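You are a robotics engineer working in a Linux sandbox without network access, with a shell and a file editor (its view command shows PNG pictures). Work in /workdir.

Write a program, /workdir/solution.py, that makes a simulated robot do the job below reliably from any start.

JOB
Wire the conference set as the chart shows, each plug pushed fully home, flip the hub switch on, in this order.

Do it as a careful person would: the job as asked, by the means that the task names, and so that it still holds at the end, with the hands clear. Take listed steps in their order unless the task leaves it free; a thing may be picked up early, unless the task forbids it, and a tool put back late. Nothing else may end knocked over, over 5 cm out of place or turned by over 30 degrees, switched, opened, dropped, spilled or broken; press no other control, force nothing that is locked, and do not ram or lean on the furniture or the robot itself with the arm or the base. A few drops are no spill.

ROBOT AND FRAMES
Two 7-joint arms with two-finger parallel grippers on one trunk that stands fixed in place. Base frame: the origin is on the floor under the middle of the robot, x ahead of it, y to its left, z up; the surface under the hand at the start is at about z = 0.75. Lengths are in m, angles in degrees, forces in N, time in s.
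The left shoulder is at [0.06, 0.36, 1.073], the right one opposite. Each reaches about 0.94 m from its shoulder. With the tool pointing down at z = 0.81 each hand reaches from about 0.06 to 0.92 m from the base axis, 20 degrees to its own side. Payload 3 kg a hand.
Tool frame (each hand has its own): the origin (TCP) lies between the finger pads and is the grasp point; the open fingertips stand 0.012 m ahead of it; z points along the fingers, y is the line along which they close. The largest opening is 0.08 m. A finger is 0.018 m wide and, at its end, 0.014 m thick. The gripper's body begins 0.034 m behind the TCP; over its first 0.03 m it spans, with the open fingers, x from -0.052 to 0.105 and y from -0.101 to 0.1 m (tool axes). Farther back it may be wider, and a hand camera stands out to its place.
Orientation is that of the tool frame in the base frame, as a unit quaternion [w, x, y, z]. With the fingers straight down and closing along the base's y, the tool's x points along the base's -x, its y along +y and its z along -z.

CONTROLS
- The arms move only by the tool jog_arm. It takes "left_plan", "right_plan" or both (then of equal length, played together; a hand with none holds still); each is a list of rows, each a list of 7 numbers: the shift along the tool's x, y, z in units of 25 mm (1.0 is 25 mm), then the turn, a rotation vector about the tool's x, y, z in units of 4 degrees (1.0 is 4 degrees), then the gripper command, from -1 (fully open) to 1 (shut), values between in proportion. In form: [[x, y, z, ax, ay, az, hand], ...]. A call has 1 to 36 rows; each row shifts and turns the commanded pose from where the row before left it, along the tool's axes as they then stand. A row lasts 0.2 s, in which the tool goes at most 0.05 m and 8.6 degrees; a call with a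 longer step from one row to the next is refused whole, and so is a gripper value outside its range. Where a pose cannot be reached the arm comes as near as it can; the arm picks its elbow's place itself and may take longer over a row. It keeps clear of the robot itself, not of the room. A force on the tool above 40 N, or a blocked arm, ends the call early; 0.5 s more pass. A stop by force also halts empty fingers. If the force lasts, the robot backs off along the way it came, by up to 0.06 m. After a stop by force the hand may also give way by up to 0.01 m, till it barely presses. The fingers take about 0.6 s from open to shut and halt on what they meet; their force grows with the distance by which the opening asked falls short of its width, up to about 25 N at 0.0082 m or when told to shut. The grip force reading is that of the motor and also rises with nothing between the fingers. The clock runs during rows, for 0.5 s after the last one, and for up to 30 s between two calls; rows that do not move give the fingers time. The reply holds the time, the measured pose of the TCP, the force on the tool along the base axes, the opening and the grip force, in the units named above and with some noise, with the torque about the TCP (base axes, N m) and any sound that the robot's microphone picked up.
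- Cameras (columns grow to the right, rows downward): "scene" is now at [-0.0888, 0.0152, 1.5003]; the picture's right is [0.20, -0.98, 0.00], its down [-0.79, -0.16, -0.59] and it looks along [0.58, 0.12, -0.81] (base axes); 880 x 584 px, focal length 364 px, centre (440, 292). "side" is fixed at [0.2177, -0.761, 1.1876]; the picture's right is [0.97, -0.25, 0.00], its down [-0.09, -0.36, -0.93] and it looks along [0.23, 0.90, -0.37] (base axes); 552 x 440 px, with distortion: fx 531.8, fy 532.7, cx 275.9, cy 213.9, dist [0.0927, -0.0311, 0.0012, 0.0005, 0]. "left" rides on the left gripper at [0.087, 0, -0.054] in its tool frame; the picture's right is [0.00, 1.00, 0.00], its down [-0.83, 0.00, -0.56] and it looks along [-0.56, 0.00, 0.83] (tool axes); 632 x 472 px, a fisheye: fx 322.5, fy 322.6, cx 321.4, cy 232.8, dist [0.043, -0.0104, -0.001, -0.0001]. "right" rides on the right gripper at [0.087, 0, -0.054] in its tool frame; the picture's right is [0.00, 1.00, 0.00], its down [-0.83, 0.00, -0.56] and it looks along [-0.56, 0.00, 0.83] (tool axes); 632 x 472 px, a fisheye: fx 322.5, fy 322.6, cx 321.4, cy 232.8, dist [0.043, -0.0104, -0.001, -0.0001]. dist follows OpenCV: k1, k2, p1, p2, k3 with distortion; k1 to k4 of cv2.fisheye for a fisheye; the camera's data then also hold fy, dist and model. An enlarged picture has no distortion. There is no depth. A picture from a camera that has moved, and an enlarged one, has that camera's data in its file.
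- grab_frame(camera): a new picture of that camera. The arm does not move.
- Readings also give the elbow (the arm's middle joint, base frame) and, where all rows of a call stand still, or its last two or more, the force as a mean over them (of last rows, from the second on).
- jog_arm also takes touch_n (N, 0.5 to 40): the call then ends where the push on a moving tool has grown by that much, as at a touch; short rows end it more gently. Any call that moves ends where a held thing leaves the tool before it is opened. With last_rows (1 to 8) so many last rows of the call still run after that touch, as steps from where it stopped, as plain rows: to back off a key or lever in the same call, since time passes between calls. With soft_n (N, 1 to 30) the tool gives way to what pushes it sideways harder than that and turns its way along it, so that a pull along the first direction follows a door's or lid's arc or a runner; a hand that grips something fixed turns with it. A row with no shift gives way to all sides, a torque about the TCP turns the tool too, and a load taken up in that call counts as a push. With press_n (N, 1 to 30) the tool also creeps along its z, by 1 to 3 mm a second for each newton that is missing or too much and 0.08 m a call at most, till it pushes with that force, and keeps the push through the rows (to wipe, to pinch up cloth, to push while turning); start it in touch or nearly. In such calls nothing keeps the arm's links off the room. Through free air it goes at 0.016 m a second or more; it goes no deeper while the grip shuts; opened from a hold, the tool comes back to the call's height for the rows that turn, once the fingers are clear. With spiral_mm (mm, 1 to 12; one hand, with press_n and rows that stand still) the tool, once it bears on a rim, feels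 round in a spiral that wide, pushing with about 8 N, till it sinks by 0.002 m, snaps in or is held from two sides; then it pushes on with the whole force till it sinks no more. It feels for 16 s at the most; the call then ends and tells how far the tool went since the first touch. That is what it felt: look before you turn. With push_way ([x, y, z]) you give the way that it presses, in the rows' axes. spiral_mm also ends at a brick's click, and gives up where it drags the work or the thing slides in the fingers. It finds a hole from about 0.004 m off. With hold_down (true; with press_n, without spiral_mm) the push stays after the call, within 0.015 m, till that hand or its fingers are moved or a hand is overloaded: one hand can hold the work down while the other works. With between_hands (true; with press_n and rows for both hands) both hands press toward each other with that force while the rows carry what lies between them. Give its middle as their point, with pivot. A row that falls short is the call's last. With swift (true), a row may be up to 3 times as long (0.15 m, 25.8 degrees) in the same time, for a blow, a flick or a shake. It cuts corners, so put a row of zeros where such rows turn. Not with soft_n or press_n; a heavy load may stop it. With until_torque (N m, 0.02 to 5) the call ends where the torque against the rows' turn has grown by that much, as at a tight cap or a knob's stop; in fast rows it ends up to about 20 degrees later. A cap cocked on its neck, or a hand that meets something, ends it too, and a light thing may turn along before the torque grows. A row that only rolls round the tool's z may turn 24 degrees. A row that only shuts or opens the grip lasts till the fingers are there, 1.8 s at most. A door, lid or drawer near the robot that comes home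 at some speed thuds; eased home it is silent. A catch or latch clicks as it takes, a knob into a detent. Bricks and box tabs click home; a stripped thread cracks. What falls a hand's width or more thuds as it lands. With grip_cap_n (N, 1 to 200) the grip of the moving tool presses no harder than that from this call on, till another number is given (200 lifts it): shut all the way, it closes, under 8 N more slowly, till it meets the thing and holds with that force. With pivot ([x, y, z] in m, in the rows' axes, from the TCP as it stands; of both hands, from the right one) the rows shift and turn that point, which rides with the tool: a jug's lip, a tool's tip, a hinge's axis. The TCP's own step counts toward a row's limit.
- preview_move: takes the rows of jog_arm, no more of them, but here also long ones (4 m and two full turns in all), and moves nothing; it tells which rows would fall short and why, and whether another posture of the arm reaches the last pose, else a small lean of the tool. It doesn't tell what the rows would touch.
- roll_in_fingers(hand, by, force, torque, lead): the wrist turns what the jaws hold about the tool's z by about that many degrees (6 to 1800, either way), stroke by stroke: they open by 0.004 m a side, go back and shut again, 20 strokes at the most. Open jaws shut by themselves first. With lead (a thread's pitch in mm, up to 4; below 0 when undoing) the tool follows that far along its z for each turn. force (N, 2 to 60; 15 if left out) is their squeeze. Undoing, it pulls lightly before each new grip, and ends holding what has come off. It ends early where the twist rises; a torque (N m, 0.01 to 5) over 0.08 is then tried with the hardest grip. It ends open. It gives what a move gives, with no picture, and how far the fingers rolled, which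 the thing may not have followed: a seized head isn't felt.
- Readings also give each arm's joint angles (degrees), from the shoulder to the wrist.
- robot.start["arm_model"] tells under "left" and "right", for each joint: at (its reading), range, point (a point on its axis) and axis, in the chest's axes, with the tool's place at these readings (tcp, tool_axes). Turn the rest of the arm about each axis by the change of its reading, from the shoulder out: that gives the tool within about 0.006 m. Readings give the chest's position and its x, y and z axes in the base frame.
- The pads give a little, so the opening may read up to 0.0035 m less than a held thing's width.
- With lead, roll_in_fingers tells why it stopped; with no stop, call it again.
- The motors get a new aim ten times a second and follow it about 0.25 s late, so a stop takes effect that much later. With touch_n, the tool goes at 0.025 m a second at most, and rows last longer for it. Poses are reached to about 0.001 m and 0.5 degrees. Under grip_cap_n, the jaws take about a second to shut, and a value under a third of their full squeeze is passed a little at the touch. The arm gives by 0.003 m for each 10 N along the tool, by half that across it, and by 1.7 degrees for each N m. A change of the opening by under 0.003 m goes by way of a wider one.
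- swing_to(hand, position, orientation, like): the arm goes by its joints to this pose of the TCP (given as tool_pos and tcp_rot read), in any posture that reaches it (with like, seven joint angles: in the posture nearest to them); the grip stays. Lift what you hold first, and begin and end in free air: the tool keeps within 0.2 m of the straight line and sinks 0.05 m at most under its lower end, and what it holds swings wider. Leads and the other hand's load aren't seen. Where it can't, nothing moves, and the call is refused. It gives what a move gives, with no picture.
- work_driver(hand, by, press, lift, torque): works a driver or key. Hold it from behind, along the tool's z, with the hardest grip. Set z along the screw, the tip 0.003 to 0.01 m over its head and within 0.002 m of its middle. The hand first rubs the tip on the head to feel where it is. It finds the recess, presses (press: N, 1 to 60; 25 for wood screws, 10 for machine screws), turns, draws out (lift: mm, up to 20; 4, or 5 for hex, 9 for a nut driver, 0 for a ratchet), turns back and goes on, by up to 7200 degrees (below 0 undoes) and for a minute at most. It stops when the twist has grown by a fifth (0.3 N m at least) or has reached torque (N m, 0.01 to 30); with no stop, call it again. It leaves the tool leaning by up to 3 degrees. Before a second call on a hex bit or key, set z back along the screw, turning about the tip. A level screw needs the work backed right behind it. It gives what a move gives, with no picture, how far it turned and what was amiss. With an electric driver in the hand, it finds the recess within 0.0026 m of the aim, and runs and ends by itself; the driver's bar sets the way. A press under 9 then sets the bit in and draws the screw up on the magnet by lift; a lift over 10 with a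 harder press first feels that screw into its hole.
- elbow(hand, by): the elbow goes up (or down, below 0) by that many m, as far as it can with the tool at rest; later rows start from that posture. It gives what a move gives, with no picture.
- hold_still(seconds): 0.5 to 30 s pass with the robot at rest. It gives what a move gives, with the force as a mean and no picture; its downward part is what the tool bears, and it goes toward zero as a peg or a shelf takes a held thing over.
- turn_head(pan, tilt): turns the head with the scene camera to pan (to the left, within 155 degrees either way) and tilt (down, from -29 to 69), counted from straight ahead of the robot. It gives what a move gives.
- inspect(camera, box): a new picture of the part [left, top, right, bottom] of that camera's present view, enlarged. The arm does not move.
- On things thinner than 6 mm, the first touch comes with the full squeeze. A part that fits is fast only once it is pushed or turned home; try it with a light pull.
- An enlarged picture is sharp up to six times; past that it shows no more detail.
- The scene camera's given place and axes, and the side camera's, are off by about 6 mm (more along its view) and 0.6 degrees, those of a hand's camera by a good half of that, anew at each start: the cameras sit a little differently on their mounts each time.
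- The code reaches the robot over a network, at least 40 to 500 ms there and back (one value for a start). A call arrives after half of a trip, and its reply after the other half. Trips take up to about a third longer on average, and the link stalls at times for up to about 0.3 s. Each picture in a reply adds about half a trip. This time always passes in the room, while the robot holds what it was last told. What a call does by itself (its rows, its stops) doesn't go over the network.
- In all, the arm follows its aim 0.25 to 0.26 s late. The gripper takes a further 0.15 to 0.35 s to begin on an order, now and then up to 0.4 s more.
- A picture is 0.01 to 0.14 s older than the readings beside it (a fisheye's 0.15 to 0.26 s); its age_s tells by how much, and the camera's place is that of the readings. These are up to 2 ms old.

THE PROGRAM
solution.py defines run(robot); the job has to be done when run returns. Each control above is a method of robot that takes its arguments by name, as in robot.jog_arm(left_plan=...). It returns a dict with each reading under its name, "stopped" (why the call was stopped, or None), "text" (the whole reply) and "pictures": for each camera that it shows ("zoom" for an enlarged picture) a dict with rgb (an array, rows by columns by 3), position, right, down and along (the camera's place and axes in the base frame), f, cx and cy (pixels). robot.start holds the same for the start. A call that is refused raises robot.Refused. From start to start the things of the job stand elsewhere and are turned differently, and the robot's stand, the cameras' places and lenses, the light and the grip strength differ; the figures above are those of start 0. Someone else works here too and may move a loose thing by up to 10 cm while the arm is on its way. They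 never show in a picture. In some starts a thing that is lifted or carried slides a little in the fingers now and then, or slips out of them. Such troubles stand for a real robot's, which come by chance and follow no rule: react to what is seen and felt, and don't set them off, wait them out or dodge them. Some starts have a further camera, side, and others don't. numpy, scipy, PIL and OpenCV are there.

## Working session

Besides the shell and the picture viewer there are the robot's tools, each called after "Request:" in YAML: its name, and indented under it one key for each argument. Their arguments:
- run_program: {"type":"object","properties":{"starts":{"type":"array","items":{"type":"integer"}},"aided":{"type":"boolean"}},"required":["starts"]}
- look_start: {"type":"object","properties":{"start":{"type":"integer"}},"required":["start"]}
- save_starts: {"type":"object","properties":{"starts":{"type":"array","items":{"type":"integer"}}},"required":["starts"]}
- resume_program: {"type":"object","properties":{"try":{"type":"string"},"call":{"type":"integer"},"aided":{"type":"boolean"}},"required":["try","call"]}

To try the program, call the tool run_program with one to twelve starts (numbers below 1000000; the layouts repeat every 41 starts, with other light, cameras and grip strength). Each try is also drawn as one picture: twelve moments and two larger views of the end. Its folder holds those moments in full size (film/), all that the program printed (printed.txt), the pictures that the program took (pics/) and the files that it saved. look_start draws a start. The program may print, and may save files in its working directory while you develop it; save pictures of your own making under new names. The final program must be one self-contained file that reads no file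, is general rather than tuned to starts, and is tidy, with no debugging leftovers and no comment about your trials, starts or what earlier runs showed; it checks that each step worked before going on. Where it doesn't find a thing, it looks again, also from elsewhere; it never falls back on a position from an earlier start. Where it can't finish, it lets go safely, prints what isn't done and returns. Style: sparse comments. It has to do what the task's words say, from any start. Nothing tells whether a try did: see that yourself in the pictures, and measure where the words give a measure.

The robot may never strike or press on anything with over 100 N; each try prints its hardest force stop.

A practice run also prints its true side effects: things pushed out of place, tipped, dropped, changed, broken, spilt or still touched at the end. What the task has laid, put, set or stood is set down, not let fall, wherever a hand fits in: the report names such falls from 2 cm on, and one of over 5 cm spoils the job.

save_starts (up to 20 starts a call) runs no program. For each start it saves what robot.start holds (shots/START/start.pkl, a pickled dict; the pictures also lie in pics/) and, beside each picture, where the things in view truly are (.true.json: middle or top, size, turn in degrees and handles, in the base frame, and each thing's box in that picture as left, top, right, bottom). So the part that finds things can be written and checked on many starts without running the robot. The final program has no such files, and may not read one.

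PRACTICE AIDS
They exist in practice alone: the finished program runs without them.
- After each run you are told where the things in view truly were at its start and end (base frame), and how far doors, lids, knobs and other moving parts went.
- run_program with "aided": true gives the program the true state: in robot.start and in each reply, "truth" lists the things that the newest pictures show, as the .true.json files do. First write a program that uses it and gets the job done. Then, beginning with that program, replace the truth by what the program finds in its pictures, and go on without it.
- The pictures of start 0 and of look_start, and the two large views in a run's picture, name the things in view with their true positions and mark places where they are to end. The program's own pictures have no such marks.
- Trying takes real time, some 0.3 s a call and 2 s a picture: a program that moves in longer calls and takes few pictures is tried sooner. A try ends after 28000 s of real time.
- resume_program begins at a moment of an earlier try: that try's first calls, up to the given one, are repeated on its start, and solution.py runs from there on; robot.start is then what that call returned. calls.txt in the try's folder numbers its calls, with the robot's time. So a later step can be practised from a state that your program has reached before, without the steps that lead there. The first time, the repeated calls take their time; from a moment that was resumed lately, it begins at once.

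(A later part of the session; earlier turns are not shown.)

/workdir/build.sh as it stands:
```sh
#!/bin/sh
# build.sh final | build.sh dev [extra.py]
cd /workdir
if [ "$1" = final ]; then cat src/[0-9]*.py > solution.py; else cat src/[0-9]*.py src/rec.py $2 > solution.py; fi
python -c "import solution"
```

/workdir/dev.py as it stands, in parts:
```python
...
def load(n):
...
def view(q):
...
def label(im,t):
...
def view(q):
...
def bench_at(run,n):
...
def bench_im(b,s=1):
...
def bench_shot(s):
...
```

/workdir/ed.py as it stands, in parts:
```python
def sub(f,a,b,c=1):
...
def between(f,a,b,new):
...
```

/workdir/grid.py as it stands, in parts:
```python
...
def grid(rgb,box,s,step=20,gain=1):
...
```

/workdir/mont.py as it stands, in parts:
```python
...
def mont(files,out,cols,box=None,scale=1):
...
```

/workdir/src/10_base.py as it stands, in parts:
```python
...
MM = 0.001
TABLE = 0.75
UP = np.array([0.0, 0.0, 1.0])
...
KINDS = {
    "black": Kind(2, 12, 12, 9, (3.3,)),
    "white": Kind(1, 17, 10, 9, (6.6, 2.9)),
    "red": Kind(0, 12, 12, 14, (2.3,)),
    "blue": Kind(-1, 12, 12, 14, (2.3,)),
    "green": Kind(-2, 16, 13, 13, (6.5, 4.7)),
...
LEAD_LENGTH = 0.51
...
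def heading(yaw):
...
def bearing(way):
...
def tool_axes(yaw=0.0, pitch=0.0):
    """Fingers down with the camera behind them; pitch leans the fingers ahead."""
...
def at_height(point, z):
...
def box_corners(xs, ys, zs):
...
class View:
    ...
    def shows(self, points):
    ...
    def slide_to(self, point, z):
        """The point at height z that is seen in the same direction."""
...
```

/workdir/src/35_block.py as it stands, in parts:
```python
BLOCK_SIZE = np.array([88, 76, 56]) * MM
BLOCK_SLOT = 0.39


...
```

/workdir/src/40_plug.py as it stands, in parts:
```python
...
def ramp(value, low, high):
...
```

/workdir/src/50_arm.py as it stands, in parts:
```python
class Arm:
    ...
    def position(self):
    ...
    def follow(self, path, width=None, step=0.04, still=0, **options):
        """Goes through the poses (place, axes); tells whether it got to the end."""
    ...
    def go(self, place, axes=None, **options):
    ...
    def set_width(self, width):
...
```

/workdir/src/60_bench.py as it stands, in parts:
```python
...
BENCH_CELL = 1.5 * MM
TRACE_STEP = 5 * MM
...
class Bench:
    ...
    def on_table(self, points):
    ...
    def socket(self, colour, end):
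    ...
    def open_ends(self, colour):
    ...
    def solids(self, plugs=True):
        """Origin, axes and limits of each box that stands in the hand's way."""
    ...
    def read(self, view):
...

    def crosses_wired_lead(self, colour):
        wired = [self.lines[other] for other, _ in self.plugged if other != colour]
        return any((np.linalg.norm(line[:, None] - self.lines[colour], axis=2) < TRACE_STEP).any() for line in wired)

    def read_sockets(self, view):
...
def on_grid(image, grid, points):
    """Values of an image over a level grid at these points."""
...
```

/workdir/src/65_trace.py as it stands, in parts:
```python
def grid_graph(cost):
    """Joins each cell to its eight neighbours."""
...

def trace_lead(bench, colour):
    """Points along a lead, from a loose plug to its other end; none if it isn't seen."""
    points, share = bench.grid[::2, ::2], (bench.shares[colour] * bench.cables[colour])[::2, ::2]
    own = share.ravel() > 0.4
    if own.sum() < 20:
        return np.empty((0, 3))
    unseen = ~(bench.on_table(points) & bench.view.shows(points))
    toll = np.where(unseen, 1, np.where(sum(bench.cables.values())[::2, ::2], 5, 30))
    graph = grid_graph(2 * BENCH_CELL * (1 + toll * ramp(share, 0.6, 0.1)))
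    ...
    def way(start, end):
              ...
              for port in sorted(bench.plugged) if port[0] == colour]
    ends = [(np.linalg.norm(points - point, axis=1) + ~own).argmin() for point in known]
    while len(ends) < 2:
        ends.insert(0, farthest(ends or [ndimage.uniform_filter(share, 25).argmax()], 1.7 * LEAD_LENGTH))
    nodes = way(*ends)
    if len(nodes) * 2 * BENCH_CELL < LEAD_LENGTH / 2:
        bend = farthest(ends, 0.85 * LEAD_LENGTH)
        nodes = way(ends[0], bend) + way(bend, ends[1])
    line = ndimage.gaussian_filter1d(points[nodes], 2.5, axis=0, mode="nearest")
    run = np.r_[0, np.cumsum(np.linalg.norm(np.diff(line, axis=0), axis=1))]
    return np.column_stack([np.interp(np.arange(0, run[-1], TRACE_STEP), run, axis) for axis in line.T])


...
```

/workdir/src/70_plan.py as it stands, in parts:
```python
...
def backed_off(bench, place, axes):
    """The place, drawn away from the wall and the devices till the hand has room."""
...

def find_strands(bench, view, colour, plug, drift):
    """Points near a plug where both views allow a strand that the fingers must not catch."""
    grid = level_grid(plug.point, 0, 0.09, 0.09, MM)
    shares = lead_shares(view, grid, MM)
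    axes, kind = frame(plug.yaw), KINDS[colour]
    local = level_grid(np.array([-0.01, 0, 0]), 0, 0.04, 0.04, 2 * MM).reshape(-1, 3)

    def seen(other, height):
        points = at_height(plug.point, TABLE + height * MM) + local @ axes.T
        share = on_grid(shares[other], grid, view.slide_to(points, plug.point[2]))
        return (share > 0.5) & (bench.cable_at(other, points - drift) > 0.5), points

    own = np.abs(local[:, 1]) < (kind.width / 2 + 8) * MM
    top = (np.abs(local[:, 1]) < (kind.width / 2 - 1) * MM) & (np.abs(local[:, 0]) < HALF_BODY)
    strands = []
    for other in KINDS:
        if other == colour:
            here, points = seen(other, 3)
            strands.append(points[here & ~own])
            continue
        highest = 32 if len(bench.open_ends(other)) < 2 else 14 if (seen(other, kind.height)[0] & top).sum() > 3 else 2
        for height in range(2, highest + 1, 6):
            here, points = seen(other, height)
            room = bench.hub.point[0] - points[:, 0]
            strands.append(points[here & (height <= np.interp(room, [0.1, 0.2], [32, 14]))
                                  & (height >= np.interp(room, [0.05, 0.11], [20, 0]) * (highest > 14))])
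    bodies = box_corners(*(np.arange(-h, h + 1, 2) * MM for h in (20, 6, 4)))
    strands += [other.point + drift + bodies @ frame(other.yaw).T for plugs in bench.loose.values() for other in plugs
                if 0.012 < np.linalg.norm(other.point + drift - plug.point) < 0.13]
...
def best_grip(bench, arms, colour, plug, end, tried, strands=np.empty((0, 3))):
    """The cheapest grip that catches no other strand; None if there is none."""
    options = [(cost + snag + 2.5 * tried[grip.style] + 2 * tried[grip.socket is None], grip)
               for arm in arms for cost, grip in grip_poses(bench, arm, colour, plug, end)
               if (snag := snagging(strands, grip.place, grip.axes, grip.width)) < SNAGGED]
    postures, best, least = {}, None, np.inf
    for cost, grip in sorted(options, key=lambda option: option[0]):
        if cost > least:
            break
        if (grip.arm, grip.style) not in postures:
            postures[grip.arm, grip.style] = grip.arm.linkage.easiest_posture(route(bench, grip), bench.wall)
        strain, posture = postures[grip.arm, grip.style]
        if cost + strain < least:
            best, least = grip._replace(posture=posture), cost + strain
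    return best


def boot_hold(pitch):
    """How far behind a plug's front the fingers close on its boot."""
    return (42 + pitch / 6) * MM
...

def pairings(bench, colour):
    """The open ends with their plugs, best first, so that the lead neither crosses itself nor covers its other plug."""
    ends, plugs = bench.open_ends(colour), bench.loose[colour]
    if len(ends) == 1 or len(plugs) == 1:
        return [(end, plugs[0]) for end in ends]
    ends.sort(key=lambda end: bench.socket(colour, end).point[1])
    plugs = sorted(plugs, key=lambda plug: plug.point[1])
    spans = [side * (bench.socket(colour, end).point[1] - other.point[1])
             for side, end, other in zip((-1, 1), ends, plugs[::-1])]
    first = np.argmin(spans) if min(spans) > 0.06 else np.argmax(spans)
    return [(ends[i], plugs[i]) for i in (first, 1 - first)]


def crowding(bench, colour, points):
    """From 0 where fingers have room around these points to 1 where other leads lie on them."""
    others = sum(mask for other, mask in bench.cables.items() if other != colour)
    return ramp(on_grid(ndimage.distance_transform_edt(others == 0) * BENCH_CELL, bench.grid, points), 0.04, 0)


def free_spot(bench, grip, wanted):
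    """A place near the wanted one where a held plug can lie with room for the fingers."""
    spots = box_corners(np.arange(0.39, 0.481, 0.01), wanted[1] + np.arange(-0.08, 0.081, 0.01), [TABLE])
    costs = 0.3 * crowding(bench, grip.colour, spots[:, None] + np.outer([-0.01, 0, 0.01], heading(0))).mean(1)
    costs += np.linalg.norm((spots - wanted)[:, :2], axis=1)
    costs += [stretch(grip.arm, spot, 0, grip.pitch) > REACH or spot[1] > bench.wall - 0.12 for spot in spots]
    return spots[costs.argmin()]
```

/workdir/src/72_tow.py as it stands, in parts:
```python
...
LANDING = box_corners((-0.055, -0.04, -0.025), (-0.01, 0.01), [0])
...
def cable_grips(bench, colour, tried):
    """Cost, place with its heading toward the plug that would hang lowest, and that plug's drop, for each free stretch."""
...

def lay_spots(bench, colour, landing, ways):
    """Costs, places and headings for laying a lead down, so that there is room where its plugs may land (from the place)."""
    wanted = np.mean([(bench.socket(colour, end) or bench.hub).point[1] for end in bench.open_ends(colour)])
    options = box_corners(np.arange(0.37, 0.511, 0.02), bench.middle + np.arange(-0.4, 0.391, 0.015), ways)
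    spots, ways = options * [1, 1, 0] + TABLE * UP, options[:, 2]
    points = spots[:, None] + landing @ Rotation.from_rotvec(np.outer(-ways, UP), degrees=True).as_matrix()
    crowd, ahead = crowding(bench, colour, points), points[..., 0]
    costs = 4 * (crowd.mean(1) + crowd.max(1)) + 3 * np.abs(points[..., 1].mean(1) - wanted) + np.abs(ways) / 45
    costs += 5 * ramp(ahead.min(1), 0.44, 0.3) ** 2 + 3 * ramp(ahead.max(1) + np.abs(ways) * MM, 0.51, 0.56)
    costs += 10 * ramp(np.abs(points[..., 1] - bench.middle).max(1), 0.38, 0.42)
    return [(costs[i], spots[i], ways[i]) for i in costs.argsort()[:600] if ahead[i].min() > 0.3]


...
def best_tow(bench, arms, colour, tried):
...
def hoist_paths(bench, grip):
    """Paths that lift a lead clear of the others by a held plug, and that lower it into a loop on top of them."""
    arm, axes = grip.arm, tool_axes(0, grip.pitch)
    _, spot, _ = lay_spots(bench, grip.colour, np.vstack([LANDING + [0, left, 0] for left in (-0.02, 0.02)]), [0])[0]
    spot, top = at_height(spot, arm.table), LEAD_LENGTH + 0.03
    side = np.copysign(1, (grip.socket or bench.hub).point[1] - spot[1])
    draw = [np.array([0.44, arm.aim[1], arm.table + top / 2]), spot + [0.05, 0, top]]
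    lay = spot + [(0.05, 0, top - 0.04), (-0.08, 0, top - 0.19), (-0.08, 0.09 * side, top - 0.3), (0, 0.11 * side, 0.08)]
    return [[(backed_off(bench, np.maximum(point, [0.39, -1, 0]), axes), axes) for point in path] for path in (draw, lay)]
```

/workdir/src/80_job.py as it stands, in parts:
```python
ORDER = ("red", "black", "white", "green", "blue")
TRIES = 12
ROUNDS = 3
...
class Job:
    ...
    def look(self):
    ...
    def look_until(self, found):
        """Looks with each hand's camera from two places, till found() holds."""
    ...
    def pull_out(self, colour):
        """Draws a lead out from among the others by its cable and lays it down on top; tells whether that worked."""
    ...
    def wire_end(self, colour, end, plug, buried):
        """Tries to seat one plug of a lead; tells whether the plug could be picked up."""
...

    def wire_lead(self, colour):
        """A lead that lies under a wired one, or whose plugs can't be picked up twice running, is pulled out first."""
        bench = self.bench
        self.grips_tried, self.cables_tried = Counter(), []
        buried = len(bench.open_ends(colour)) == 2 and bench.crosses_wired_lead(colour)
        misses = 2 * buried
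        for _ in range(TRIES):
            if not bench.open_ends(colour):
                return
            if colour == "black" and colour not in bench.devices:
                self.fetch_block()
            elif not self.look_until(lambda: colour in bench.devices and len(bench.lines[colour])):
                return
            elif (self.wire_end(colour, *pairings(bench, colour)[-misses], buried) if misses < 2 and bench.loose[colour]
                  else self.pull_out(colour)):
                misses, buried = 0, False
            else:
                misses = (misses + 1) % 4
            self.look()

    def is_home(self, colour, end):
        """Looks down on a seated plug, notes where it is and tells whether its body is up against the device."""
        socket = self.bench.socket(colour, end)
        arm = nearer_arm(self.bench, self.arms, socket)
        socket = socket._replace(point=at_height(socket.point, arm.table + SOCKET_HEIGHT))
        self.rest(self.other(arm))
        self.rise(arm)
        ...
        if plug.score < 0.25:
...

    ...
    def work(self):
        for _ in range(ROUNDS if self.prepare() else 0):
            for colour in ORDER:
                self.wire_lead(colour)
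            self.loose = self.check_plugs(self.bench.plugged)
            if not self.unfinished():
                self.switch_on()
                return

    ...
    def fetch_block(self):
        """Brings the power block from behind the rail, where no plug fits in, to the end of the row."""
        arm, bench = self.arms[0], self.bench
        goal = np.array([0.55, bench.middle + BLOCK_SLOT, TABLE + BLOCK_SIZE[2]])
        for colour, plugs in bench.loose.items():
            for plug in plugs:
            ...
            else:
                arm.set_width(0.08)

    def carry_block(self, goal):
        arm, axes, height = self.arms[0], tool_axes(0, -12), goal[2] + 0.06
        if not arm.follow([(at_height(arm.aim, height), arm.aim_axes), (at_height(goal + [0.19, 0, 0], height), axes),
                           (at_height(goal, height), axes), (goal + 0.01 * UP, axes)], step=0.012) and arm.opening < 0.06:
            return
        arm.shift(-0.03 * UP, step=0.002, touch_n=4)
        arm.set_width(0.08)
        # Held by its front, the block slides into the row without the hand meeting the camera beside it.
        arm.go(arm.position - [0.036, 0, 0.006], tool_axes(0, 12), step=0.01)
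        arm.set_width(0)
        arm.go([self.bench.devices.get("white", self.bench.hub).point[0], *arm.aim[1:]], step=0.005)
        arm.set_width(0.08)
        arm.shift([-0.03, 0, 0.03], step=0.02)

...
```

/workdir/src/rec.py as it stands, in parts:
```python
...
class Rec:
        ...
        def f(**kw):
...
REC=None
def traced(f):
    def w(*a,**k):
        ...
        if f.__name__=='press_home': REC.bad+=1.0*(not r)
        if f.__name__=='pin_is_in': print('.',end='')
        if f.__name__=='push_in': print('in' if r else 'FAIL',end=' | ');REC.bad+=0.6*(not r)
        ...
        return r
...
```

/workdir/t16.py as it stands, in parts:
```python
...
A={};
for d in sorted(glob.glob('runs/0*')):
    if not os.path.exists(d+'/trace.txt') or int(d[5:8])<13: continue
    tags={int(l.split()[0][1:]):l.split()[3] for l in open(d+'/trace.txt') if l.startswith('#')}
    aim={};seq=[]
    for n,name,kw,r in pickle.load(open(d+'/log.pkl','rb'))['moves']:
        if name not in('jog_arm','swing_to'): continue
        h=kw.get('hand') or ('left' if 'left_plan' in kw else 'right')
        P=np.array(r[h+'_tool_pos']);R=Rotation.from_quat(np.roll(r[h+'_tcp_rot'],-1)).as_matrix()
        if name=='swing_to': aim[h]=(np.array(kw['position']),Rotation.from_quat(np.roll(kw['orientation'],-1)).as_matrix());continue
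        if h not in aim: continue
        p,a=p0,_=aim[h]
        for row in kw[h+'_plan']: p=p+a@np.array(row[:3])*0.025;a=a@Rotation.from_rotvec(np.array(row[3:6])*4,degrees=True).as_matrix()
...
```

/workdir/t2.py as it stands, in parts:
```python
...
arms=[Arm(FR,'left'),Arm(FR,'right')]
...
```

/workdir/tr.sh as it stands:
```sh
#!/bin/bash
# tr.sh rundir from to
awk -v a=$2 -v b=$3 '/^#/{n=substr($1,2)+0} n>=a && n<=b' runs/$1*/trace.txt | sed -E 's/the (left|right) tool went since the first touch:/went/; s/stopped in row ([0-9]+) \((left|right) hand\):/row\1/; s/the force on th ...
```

View /workdir/v/a.png

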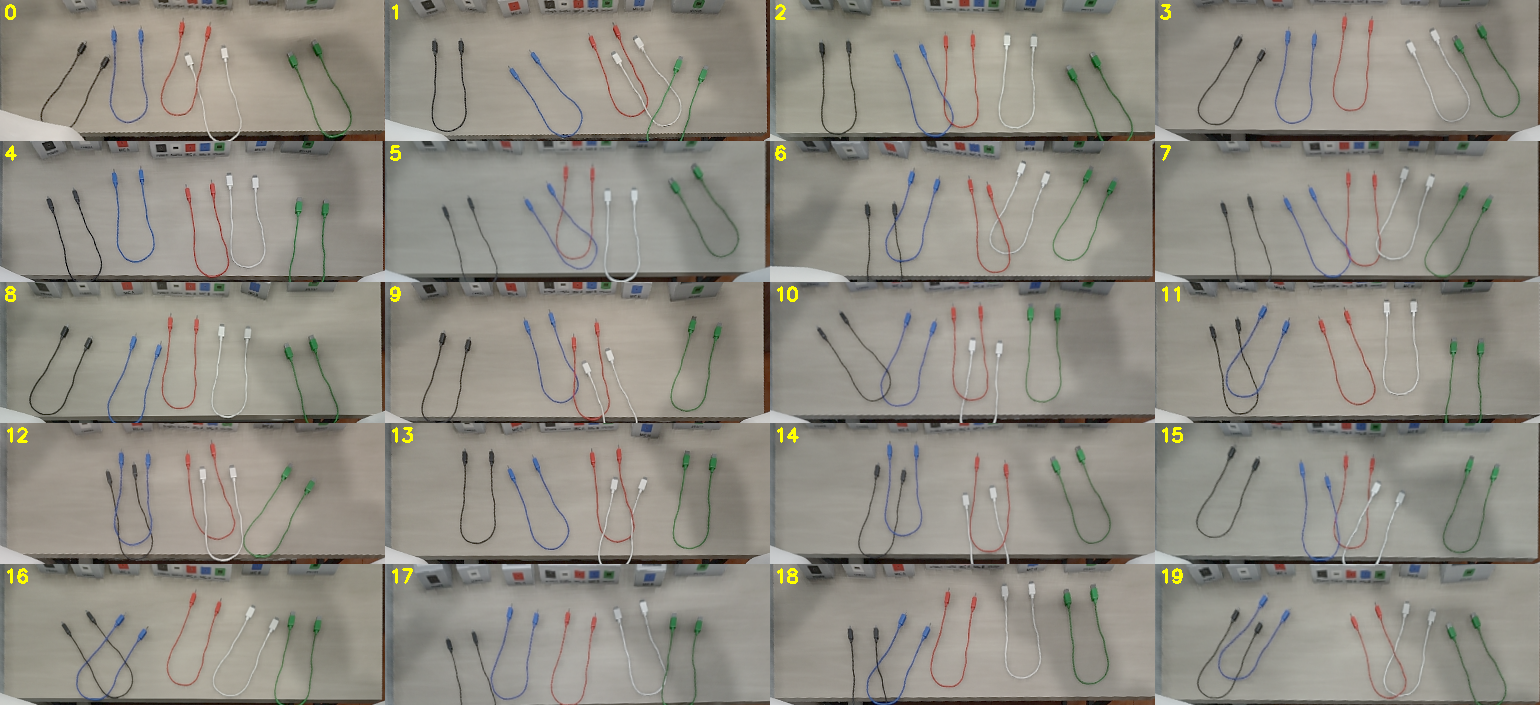

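```bash
cd /workdir && python - <<'E'
from ed import *
sub('src/70_plan.py','''            strands.append(points[here & ~own])
            continue
''','''            strands += [points[here & ~own], seated_strand(bench, colour) + drift]
            continue
''')
sub('src/70_plan.py','''def find_strands(''','''def seated_strand(bench, colour):
    """Points on the half of a lead that rises to its seated plug, if it has one."""
    line = bench.lines[colour]
    line = line[len(line) // 2:] if len(bench.open_ends(colour)) == 1 else line[:0]
    return bench.view.slide_to(line, TABLE + np.interp(bench.rear - line[:, :1], [0.05, 0.15], [30, 6]) * MM)


def find_strands(''')
sub('src/60_bench.py','''    def crosses_wired_lead(self, colour):
        wired = [self.lines[other] for other, _ in self.plugged if other != colour]
        return any((np.linalg.norm(line[:, None] - self.lines[colour], axis=2) < TRACE_STEP).any() for line in wired)
''','''    def unwired(self):
        return {colour for colour in KINDS if len(self.open_ends(colour)) == 2}

    def crossing(self, colour):
        """The leads that cross this one."""
        return {other for other, line in self.lines.items()
                if other != colour and (np.linalg.norm(line[:, None] - self.lines[colour], axis=2) < TRACE_STEP).any()}
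''')
sub('src/72_tow.py','''def lay_spots(bench, colour, landing, ways):
    """Costs, places and headings for laying a lead down, so that there is room where its plugs may land (from the place)."""''',
'''def lay_spots(bench, colour, landing, ways):
    """Costs, places and headings for laying a lead down, off unwired leads and with room where its plugs may land."""''')
sub('src/72_tow.py','''    points = spots[:, None] + landing @ Rotation.from_rotvec(np.outer(-ways, UP), degrees=True).as_matrix()
    crowd, ahead = crowding(bench, colour, points), points[..., 0]
    costs = 4 * (crowd.mean(1) + crowd.max(1)) + 3 * np.abs(points[..., 1].mean(1) - wanted) + np.abs(ways) / 45
''','''    turns = Rotation.from_rotvec(np.outer(-ways, UP), degrees=True).as_matrix()
    points, *strands = (spots[:, None] + (landing - [back, 0, 0]) @ turns for back in (0, 0.05, 0.1, 0.15))
    crowd, ahead = crowding(bench, KINDS.keys() - {colour}, points), points[..., 0]
    costs = 4 * (crowd.mean(1) + crowd.max(1)) + 3 * np.abs(points[..., 1].mean(1) - wanted) + np.abs(ways) / 45
    costs += 8 * crowding(bench, bench.unwired() - {colour}, np.hstack([points, *strands])).max(1)
''')
sub('src/70_plan.py','''def crowding(bench, colour, points):
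    """From 0 where fingers have room around these points to 1 where other leads lie on them."""
    others = sum(mask for other, mask in bench.cables.items() if other != colour)
    return ramp(on_grid(ndimage.distance_transform_edt(others == 0) * BENCH_CELL, bench.grid, points), 0.04, 0)
''','''def crowding(bench, colours, points):
    """From 0 where fingers have room around these points to 1 where one of these leads lies on them."""
    taken = np.any([bench.cables[colour] for colour in colours], axis=0)
    if not taken.any():
        return np.zeros(points.shape[:-1])
    return on_grid(ramp(ndimage.distance_transform_edt(~taken) * BENCH_CELL, 0.04, 0), bench.grid, points)
''')
sub('src/70_plan.py','''    costs = 0.3 * crowding(bench, grip.colour, spots[:, None] + np.outer([-0.01, 0, 0.01], heading(0))).mean(1)
''','''    bodies = spots[:, None] + np.outer([-0.01, 0, 0.01], heading(0))
    costs = 0.3 * crowding(bench, KINDS.keys() - {grip.colour}, bodies).mean(1)
''')
between('src/72_tow.py','''    _, spot, _ = lay_spots(''','''    draw = [np.array([0.44''','''    goal, top = (grip.socket or bench.hub).point[1], LEAD_LENGTH + 0.03
    spots = lay_spots(bench, grip.colour, np.vstack([LANDING + [0, left, 0] for left in (-0.02, 0.02)]), [0])
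    spot = next(at_height(spot, arm.table) for _, spot, _ in spots if abs(spot[1] - goal) > 0.06)
    side = np.copysign(1, goal - spot[1])
''')
sub('src/72_tow.py','''    return best



def hoist''','''    return best


def hoist''')
sub('src/80_job.py','''        buried = len(bench.open_ends(colour)) == 2 and bench.crosses_wired_lead(colour)
''','''        buried = colour in bench.unwired() and bool(bench.crossing(colour) - bench.unwired())
''')
E
cat ed.py; tail -15 src/72_tow.py; grep -n "def ramp" -A4 src/*.py; ./tr.sh 028 362 395
```

```text
def sub(f,a,b,c=1):
    s=open(f).read();assert a in s,(f,a);open(f,'w').write(s.replace(a,b,c))
def between(f,a,b,new):
    s=open(f).read();i=s.index(a);j=s.index(b,i) if b else len(s);open(f,'w').write(s[:i]+new+s[j:])
            if cost + strain < least:
                best, least = Tow(arm, cable, draw, lay, posture), cost + strain
    return best


def hoist_paths(bench, grip):
    """Paths that lift a lead clear of the others by a held plug, and that lower it into a loop on top of them."""
    arm, axes = grip.arm, tool_axes(0, grip.pitch)
    goal, top = (grip.socket or bench.hub).point[1], LEAD_LENGTH + 0.03
    spots = lay_spots(bench, grip.colour, np.vstack([LANDING + [0, left, 0] for left in (-0.02, 0.02)]), [0])
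    spot = next(at_height(spot, arm.table) for _, spot, _ in spots if abs(spot[1] - goal) > 0.06)
    side = np.copysign(1, goal - spot[1])
    draw = [np.array([0.44, arm.aim[1], arm.table + top / 2]), spot + [0.05, 0, top]]
    lay = spot + [(0.05, 0, top - 0.04), (-0.08, 0, top - 0.19), (-0.08, 0.09 * side, top - 0.3), (0, 0.11 * side, 0.08)]
    return [[(backed_off(bench, np.maximum(point, [0.39, -1, 0]), axes), axes) for point in path] for path in (draw, lay)]
src/40_plug.py:7:def ramp(value, low, high):
src/40_plug.py-8-    return np.clip((value - low) / (high - low), 0, 1).astype(np.float32)
src/40_plug.py-9-
src/40_plug.py-10-
src/40_plug.py-11-def lead_shares(view, grid, cell):
#363 739.1 l make_room [ 600.5 364.2 1369.5] F [-0.5, -0.6, -1.1] w 0.0275 
#364 741.9 r hover [539.4 131.5 980. ] F [0.6, 0.3, 0.1] w 0.0233 [ 56 24 -10 103 -11 42 81] e-194 [ 58 24 -11 103 -10 42 80]
#365 743.9 r hover [539.1 130.8 847. ] F [0.1, 0.2, -0.9] w 0.0222 [ 56 37 -10 105 -11 27 84] e-155 
 > fit_plug blue S([548.3 127. ] -26.0 0.89)
 > best_grip blue device Grip(r [539. 131.] yaw -26 p14 roll 0 style (False, 14, 0) hold [-24. 0. 7.9])
#367 746.7 r set_fingers [539.4 132.2 779.4] F [0.4, 0.4, -0.1] w 0.0222 
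#368 749.0 r set_fingers [539.7 132.1 764.5] F [0.1, 0.2, 0.0] w 0.0222 
#369 750.3 r pick_up [539.7 132.1 764.5] F [-0.4, -0.1, 0.8] w 0.0116 
#370 752.7 r pick_up [490.1 133.4 825.4] F [0.7, -0.5, -0.5] w 0.0116 
 > pick_up blue device Grip(r [540. 132.] yaw -26 p14 roll 0 style (False, 14, 0) hold [-24. 0. 8.3])
#371 760.7 r hoist [448.2 132.6 995.9] F [0.4, -0.9, -1.1] w 0.0115 
#372 768.6 r hoist [ 485.4 17.9 1113.8] F [-0.7, 1.5, -1.7] w 0.0115 
#373 776.5 r hoist [ 534.7 -115.6 1223.4] F [0.1, 1.0, -1.1] w 0.0115 
#374 781.4 r hoist [ 565.4 -193.1 1286.8] F [-0.2, -0.6, -0.4] w 0.0115 
#375 789.3 r hoist [450.2 -99.3 955.7] F [0.1, -0.2, -0.8] w 0.0115 
#376 792.6 r hoist [514.1 -81.9 827.3] F [-0.1, 0.8, 0.0] w 0.0115 
 > hoist None
#377 794.5 r sight_socket [ 528.2 -129.6 874.6] F [0.9, -0.1, 0.8] w 0.0115 [ 35 12 -10 141 -16 15 42] e-285 
 > find_socket blue S([ 588.4 -171.3] -2.9 0.99)
#379 797.8 r push_in [ 549.8 -171. 787. ] F [0.8, 0.8, -0.8] w 0.0115 
#380 801.5 r push_in [ 568.8 -170.9 789.9] F [-2.7, 0.0, -0.8] w 0.0115 heard: snap touch
 > push_in True
#381 803.1 r let_go [ 568.9 -170.8 790. ] F [-0.2, 0.7, -0.2] w 0.0194 
#382 805.6 r let_go [ 524.9 -168.3 979.6] F [-0.3, -0.3, -1.0] w 0.0194 
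#383 808.2 l rest [ 449.5 364.1 1219.8] F [0.1, 0.8, 0.5] w 0.0275 [ 0 -30 0 127 0 84 -1] e358 
#384 810.5 r rest [ 449.6 -336. 1219.9] F [0.2, -0.9, -0.8] w 0.0194 [ 1 -30 2 127 1 84 3] e-356 
 > bench 385 plugged 8 empty 3 [0, 1, 0, 1, 0]
 > best_grip blue hub Grip(r [ 527. -167.] yaw -35 p8 roll 8 style (False, 8, 0) hold [-22. 0. 9.4])
#386 814.7 r hover [ 526.3 -167.1 980.2] F [-0.5, -0.6, 0.2] w 0.0194 [ 24 -4 -2 142 -5 32 62] e-338 [ 26 -4 -3 142 -5 32 63]
#387 816.2 r hover [ 525.2 -165.8 846. ] F [-0.3, -0.1, -0.7] w 0.0224 [ 25 14 -3 144 -9 11 67] e-296 
 > fit_plug blue S([ 532.9 -171. ] -37.0 0.72)
 > best_grip blue hub Grip(r [ 526. -167.] yaw -37 p8 roll 8 style (False, 8, 0) hold [-22. 0. 9.4])
#389 818.9 r set_fingers [ 525.1 -167.2 781.3] F [0.2, 0.2, -1.0] w 0.0224 
#390 821.2 r set_fingers [ 526.1 -167.2 768.2] F [-0.8, 0.1, -0.6] w 0.0225 
#391 822.5 r pick_up [ 526.5 -167.1 769.1] F [1.4, 0.5, 2.5] w 0.0115 
#392 825.2 r pick_up [ 490.3 -167. 823.7] F [1.0, 0.3, -1.9] w 0.0115 
 > pick_up blue hub Grip(r [ 526. -167.] yaw -37 p8 roll 8 style (False, 8, 0) hold [-22. 0. 12.1])
#393 827.6 r sight_socket [521.9 -67. 875. ] F [-1.2, -0.2, -3.9] w 0.0115 [ 25 16 7 133 -14 26 44] e-280 
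 > find_socket blue S([585.5 -24.2] -3.6 0.99)
#395 830.6 r push_in [540.8 -18.2 798.7] F [-13.1, 1.6, 9.8] w 0.0114 
```

```bash
cd /workdir && python - <<'E'
from ed import *
between('src/80_job.py','''    def wire_lead(self, colour):''','''    def is_home(''','''    def clear_for_power(self):
        """Brings the power block into the row, and takes the blue lead off the black one, which would drag it along."""
        bench = self.bench
        for _ in range(6):
            if "black" not in bench.devices:
                self.fetch_block()
            elif {"black", "blue"} <= bench.unwired() and "blue" in bench.crossing("black") and len(self.cables_tried) < 3:
                self.pull_out("blue")
            else:
                break
            self.look()

    def wire_lead(self, colour):
        """A lead that lies under a wired one, or whose plugs can't be picked up twice running, is pulled out first."""
        bench = self.bench
        self.grips_tried, self.cables_tried = Counter(), []
        if colour == "black":
            self.clear_for_power()
        buried = colour in bench.unwired() and bool(bench.crossing(colour) - bench.unwired())
        misses = 2 * buried
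        for _ in range(TRIES):
            if not (bench.open_ends(colour) and self.look_until(lambda: colour in bench.devices and len(bench.lines[colour]))):
                return
            if (self.wire_end(colour, *pairings(bench, colour)[-misses], buried) if misses < 2 and bench.loose[colour]
                    else self.pull_out(colour)):
                misses, buried = 0, False
            else:
                misses = (misses + 1) % 4
            self.look()

''')
sub('src/80_job.py','TRIES = 12','TRIES = 10')
sub('src/80_job.py','''        goal = np.array([0.55, bench.middle + BLOCK_SLOT, TABLE + BLOCK_SIZE[2]])
''','''        goal = block_goal(bench)
''')
between('src/80_job.py','''    def carry_block(self, goal):''','''        arm.set_width(0.08)
        # Held''','''    def carry_block(self, goal):
        """Carries the block with the fingers above the camera, and sets it down, farther forward if it meets something."""
        arm, axes, height = self.arms[0], tool_axes(0, -12), goal[2] + 0.09
        if not arm.follow([(at_height(arm.aim, height), arm.aim_axes), (at_height(goal + [0.19, 0, 0], height), axes),
                           (at_height(goal, height), axes)], step=0.012) and arm.opening < 0.06:
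            return
        for spot in goal - np.outer([0, 0.02, 0.04], heading(0)):
            heights = np.r_[height, goal[2] + np.arange(10, -20, -2) * MM]
            arm.go(at_height(arm.aim, height), step=0.012)
            arm.follow([(at_height(spot, z), axes) for z in heights], step=0.005, touch_n=4)
            if arm.position[2] < goal[2] + 0.015:
                break
''')
sub('src/80_job.py','''        # Held by its front, the block slides into the row without the hand meeting the camera beside it.
        arm.go(''','''        if arm.position[2] > goal[2] + 0.015:
            return
        # Held by its front, the block slides into the row without the hand meeting the camera beside it.
        arm.go(''')
sub('src/35_block.py','BLOCK_SLOT = 0.39\n','')
sub('src/70_plan.py','''def pairings(''','''def block_goal(bench):
    """Where the power block is set down: beside the last device, and far enough forward to leave the hand room."""
    edge = max((origin + box_corners(*box) @ axes.T)[:, 1].max() for origin, axes, box in bench.solids())
    left = max(edge + BLOCK_SIZE[1] / 2 + 0.015, bench.middle + 0.385)
    return backed_off(bench, np.array([0.55, left, TABLE + BLOCK_SIZE[2]]), tool_axes(0, -12))


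def pairings(''')
sub('src/rec.py',"""        if f.__name__=='pin_is_in'""","""        if f.__name__=='find_socket' and r is None: print('nosock',end=' ');REC.bad+=0.4
        if f.__name__=='pin_is_in'""")
E
cat > t14.py <<'E'
exec(open('t2.py').read().split("if __name__")[0])
ims=[]
b=bench_at('028',43);print('goal',block_goal(b),b.middle);print('goal',block_goal(bench_at('026',43)),bench_at('026',43).middle)
b=bench_at('028',385);print(seated_strand(b,'blue')[-14:].round(3))
g=best_grip(b,arms,'blue',b.loose['blue'][0],'hub',Counter(),seated_strand(b,'blue'));print(g and (g.place,g.style))
def draw(b,c,t):
    tow=best_tow(b,arms,c,[]);im,px=bench_im(b,0.72)
    cv2.polylines(im,[px(b.lines[c])],False,(255,0,255),1)
    print(t,b.crossing('black'),len(list(cable_grips(b,c,[]))),tow and (tow.arm.side,[(*(p*1000).round().astype(int).tolist(),round(bearing(-a[:,0]))) for p,a in tow.draw[:1]+tow.lay[1:2]+tow.lay[-1:]]))
    if tow:
        cv2.polylines(im,[px(np.array([p for p,_ in tow.draw]))],False,(255,255,0),1);cv2.polylines(im,[px(np.array([p for p,_ in tow.lay]))],False,(0,255,255),2)
    ims.append(label(im,t))
draw(b,'blue','385');draw(bench_at('028',43),'blue','43')
for s in (6,10,11,12,14,16,17,18,19):
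    b=bench_shot(s)
    if not b.hub: print(s,'no hub');continue
    b.plugged|={('red','hub'),('red','device')}
    if 'red' not in b.devices: b.devices['red']=b.hub._replace(point=b.hub.point+[0,.18,0])
    draw(b,'blue',s)
mont(ims,'v/a.png',3)
E
python t14.py
```

```text
goal [0.54   0.4122 0.806 ] 0.013507712447066396
goal [0.545  0.4032 0.806 ] 0.01822309078420508
[[ 0.482 -0.139  0.767]
 [ 0.485 -0.142  0.768]
 [ 0.489 -0.144  0.769]
 [ 0.492 -0.147  0.77 ]
 [ 0.495 -0.15   0.771]
 [ 0.498 -0.153  0.772]
 [ 0.501 -0.156  0.773]
 [ 0.504 -0.159  0.774]
 [ 0.507 -0.162  0.775]
 [ 0.51  -0.165  0.776]
 [ 0.513 -0.167  0.777]
 [ 0.516 -0.17   0.778]
 [ 0.52  -0.171  0.779]
 [ 0.524 -0.172  0.78 ]]
(array([ 0.5307, -0.168 ,  0.7623]), (False, 0, 20))
385 {'red', 'white'} 0 None
43 {'blue'} 7 ('right', [(280, 170, 762, 112), (475, -71, 1006, 90), (261, -71, 809, 90)])
6 {'blue'} 23 ('right', [(290, 256, 762, 107), (450, 195, 993, 90), (248, 195, 807, 90)])
10 set() 0 None
11 set() 1 ('left', [(455, 193, 762, -18), (455, 163, 1003, -60), (272, 57, 809, -60)])
12 set() 0 None
14 set() 0 None
16 {'blue'} 6 ('right', [(297, 224, 762, -22), (478, 187, 1000, -45), (330, 40, 808, -45)])
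17 set() 0 None
18 {'blue'} 22 ('right', [(271, 270, 762, 7), (438, 112, 986, 105), (250, 61, 806, 105)])
19 set() 0 None
```

View /workdir/v/a.png

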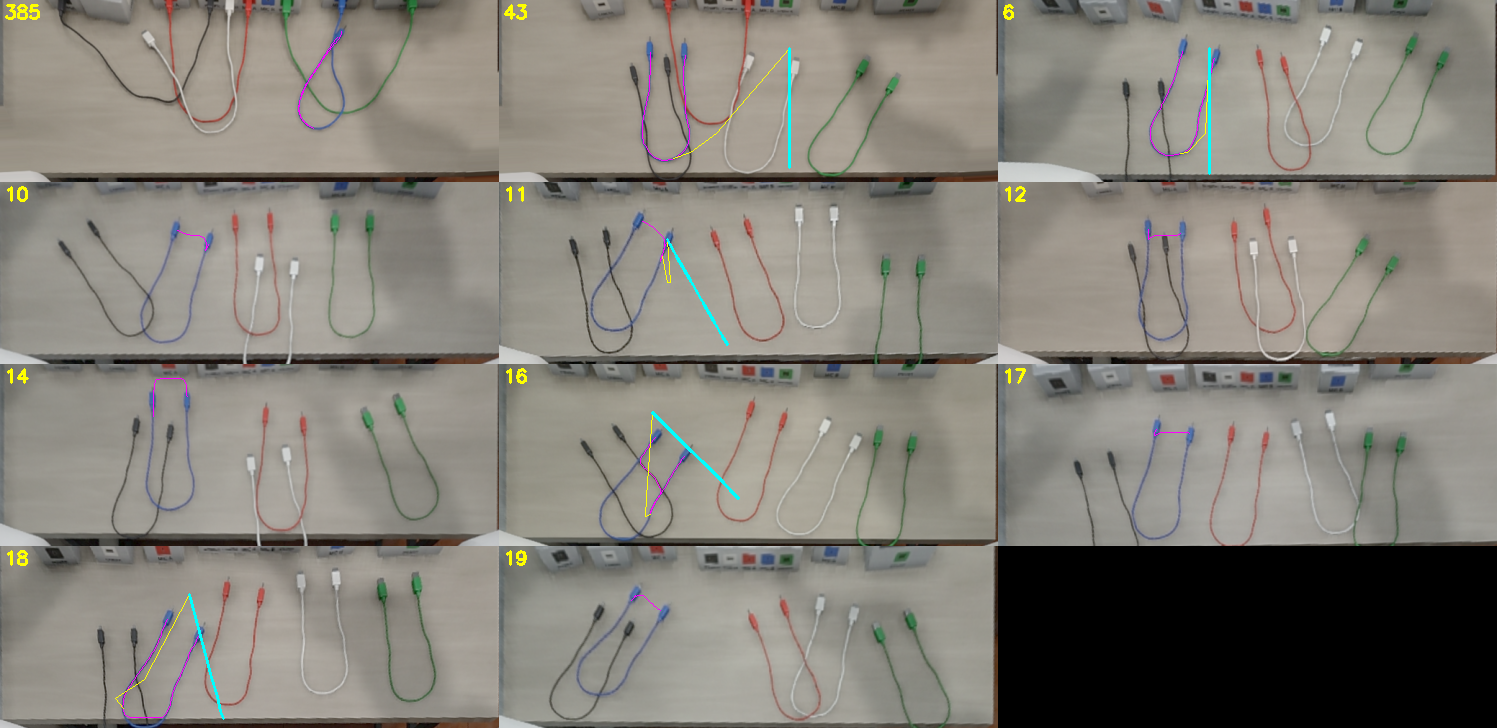

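```bash
cd /workdir && python - <<'E'
from ed import *
between('src/65_trace.py','''def trace_lead(''','''    line = ndimage.gaussian''','''def shortest_way(graph, start, end):
    before, nodes = dijkstra(graph, False, end, return_predecessors=True)[1], [start]
    while nodes[-1] != end:
        nodes.append(before[nodes[-1]])
    return nodes


def way_round(cost, start, bend, end):
    """Out to the bend of a loop along one strand, and back along the other."""
    out = shortest_way(grid_graph(cost), start, bend)
    used = np.zeros(cost.shape, bool)
    used.flat[out] = True
    return out + shortest_way(grid_graph(cost * (1 + 3 * ndimage.binary_dilation(used, iterations=2))), bend, end)


def trace_lead(bench, colour):
    """Points along a lead, from a loose plug to its other end; none if it isn't seen."""
    points, share = bench.grid[::2, ::2], (bench.shares[colour] * bench.cables[colour])[::2, ::2]
    own = share.ravel() > 0.4
    if own.sum() < 20:
        return np.empty((0, 3))
    unseen = ~(bench.on_table(points) & bench.view.shows(points))
    toll = np.where(unseen, 1, np.where(sum(bench.cables.values())[::2, ::2], 5, 30))
    cost = 2 * BENCH_CELL * (1 + toll * ramp(share, 0.6, 0.1))
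    graph, points = grid_graph(cost), points.reshape(-1, 3)

    def farthest(sources, limit):
        distance = dijkstra(graph, False, sources, min_only=True)
        return np.where(own & (distance < limit), distance, -1).argmax()

    known = [plug.point for plug in bench.loose[colour]]
    known += [bench.view.slide_to(bench.socket(*port).point - [0.05, 0, 0], points[0, 2])
              for port in sorted(bench.plugged) if port[0] == colour]
    ends = [(np.linalg.norm(points - point, axis=1) + ~own).argmin() for point in known]
    while len(ends) < 2:
        ends.insert(0, farthest(ends or [ndimage.uniform_filter(share, 25).argmax()], 1.7 * LEAD_LENGTH))
    nodes = shortest_way(graph, *ends)
    if len(nodes) * 2 * BENCH_CELL < LEAD_LENGTH / 2:
        nodes = way_round(cost, ends[0], farthest(ends, 0.85 * LEAD_LENGTH), ends[1])
        for plug in bench.loose[colour][:len(nodes) > 60]:
            nodes = min(nodes, nodes[::-1], key=lambda way: np.abs((points[way[:30]] - plug.point) @ heading(plug.yaw + 90)).sum())
''')
between('src/70_plan.py','''def seated_strand(''','''def find_strands(''','''def seated_strands(bench, colour):
    """Points on the seated plugs, and on the half of this lead that rises to one."""
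    line = bench.lines[colour]
    line = line[len(line) // 2:] if len(bench.open_ends(colour)) == 1 else line[:0]
    line = bench.view.slide_to(line, TABLE + np.interp(bench.rear - line[:, :1], [0.05, 0.15], [30, 6]) * MM)
    sockets = [bench.socket(*port) for port in bench.plugged]
    return np.vstack([line] + [socket.point - np.outer(np.arange(0, 55, 2) * MM, heading(socket.yaw)) for socket in sockets])


''')
sub('src/70_plan.py','''            strands += [points[here & ~own], seated_strand(bench, colour) + drift]
''','''            strands.append(points[here & ~own])
''')
sub('src/70_plan.py','''    strands = []
    for other in KINDS:''','''    strands = [seated_strands(bench, colour)]
    for other in KINDS:''')
between('src/72_tow.py','''    points, *strands =''','''    crowd, ahead''','''    stretch_behind = box_corners(np.linspace(-0.22, -0.02, 6), np.linspace(landing[:, 1].min(), landing[:, 1].max(), 9), [0])
    points, covered = (spots[:, None] + offsets @ turns for offsets in (landing, stretch_behind))
''')
sub('src/72_tow.py','''    costs += 8 * crowding(bench, bench.unwired() - {colour}, np.hstack([points, *strands])).max(1)
''','''    costs += 40 * (crowding(bench, bench.unwired() - {colour}, covered) ** 2).mean(1)
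''')
sub('t14.py',"print(seated_strand(b,'blue')[-14:].round(3))","")
sub('t14.py',"seated_strand(","seated_strands(")
between('t14.py',"for s in (6,","mont(ims","""for d in sorted(glob.glob('runs/0*')):
    try:
        L=load(d);n=[q['n'] for q in L if q['cam']=='scene' and q['pic']['f']>500][0]
        b=bench_at(d[5:],n)
    except Exception as e: continue
    if not b.hub: print(d,'nohub');continue
    print(d,[len(l)*5 for l in b.lines.values()])
    if 'blue' not in b.crossing('black') or '53' in d: continue
    b.plugged|={('red','hub'),('red','device')}
    draw(b,'blue',d[5:])
""")
E
python t14.py
```

```text
goal [0.54   0.4122 0.806 ] 0.013507712447066396
goal [0.545  0.4032 0.806 ] 0.01822309078420508
None
385 {'red', 'white'} 10 ('left', [(465, -124, 762, -33), (460, -26, 863, 0), (386, -26, 784, 0)])
43 {'blue'} 7 ('right', [(277, 199, 762, 75), (510, -361, 1010, 0), (510, -142, 810, 0)])
runs/005_start3 [505, 505, 510, 510, 485]
runs/006_start3 [505, 505, 510, 510, 480]
runs/007_start3 [505, 505, 510, 510, 485]
runs/007_start7 [455, 510, 510, 505, 510]
runs/008_start15 [510, 440, 510, 495, 510]
runs/008_start7 [455, 510, 510, 505, 510]
runs/009_start41 [500, 460, 500, 500, 480]
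runs/009_start43 [510, 520, 515, 505, 460]
runs/009_start46 [455, 485, 515, 505, 505]
runs/009_start50 [470, 355, 485, 500, 500]
runs/009_start52 [510, 510, 510, 505, 410]
009_start52 {'blue'} 23 ('right', [(298, 314, 762, 76), (456, 229, 1016, 105), (239, 171, 811, 105)])
runs/009_start54 [515, 470, 520, 515, 520]
runs/009_start56 [510, 445, 510, 500, 520]
runs/009_start58 [435, 515, 510, 515, 485]
runs/011_start43 nohub
runs/013_start7 [455, 510, 510, 505, 510]
runs/014_start7 [455, 510, 510, 505, 505]
runs/015_start0 [445, 485, 515, 510, 505]
runs/015_start11 [515, 515, 515, 510, 435]
015_start11 {'blue'} 22 ('right', [(300, 302, 762, 83), (461, 219, 1008, 105), (252, 163, 810, 105)])
runs/015_start44 [510, 505, 510, 510, 505]
runs/016_start44 [455, 485, 450, 505, 460]
016_start44 {'blue', 'red', 'white'} 31 ('left', [(297, 118, 762, -31), (410, -249, 966, -60), (259, -336, 802, -60)])
runs/017_start41 [455, 460, 500, 500, 480]
runs/018_start41 [455, 460, 500, 500, 480]
runs/019_start53 [500, 500, 515, 510, 510]
runs/020_start53 [495, 495, 515, 510, 510]
runs/021_start53 [500, 495, 515, 510, 510]
runs/022_start53 [500, 500, 520, 510, 510]
runs/023_start45 [485, 505, 505, 500, 430]
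runs/024_start46 [455, 485, 510, 505, 505]
runs/025_start54 [515, 490, 520, 515, 520]
runs/026_start54 [515, 465, 515, 515, 515]
runs/028_start53 [500, 495, 515, 510, 510]
```

View /workdir/v/a.png

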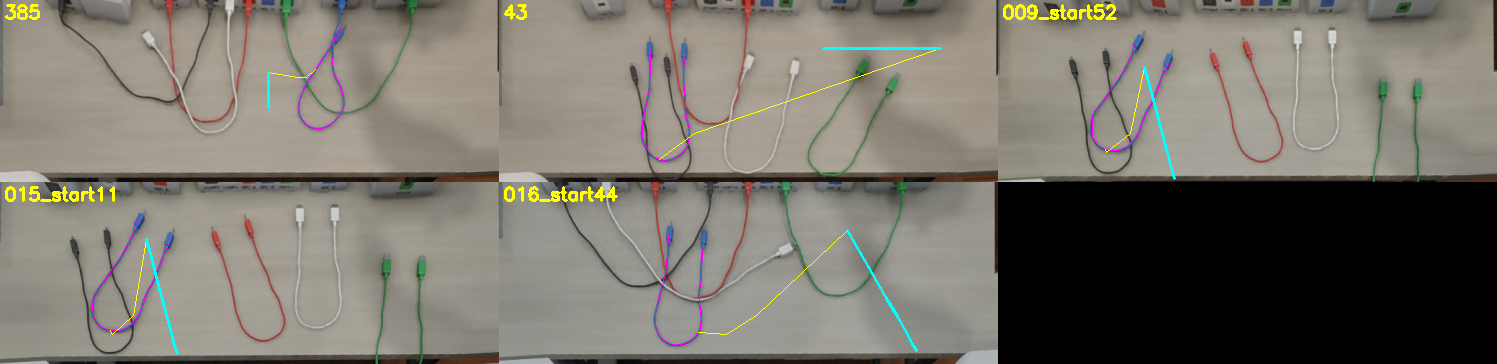

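```bash
cd /workdir && python - <<'E'
from ed import *
between('src/72_tow.py','''    turns = Rotation.from_rotvec''','''    crowd, ahead''','''    points = spots[:, None] + landing @ Rotation.from_rotvec(np.outer(-ways, UP), degrees=True).as_matrix()
''')
sub('src/72_tow.py','''    costs += 40 * (crowding(bench, bench.unwired() - {colour}, covered) ** 2).mean(1)
''','')
sub('src/72_tow.py','off unwired leads and with room where its plugs may land.','with room where its plugs may land (from the place).')
between('src/80_job.py','''    def clear_for_power(self):''','''    def is_home(''','''    def wire_lead(self, colour):
        """A lead that lies under a wired one, or whose plugs can't be picked up twice running, is pulled out first."""
        bench = self.bench
        self.grips_tried, self.cables_tried = Counter(), []
        buried = colour in bench.unwired() and bool(bench.crossing(colour) - bench.unwired())
        misses = 2 * buried
        for _ in range(TRIES):
            if not bench.open_ends(colour):
                return
            if colour == "black" and colour not in bench.devices:
                self.fetch_block()
            elif not self.look_until(lambda: colour in bench.devices and len(bench.lines[colour])):
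                return
            elif (self.wire_end(colour, *pairings(bench, colour)[-misses], buried) if misses < 2 and bench.loose[colour]
                  else self.pull_out(colour)):
                misses, buried = 0, False
            else:
                misses = (misses + 1) % 4
            self.look()

''')
sub('src/80_job.py','''            for colour in ORDER:
                self.wire_lead(colour)
''','''            for colour in ORDER:
                # The black lead is stretched the widest, and would drag along one that lies across it.
                for across in sorted(self.bench.crossing(colour) & self.bench.unwired()) if colour == "black" else ():
                    self.wire_lead(across)
                self.wire_lead(colour)
''')
E
python t14.py | head -6; ./build.sh dev
```

```text
goal [0.54   0.4122 0.806 ] 0.013507712447066396
goal [0.545  0.4032 0.806 ] 0.01822309078420508
None
385 {'white', 'red'} 10 ('left', [(465, -124, 762, -33), (460, -26, 863, 0), (386, -26, 784, 0)])
43 {'blue'} 7 ('right', [(280, 170, 762, 112), (475, -71, 1006, 90), (261, -71, 809, 90)])
runs/005_start3 [505, 505, 510, 510, 485]
```

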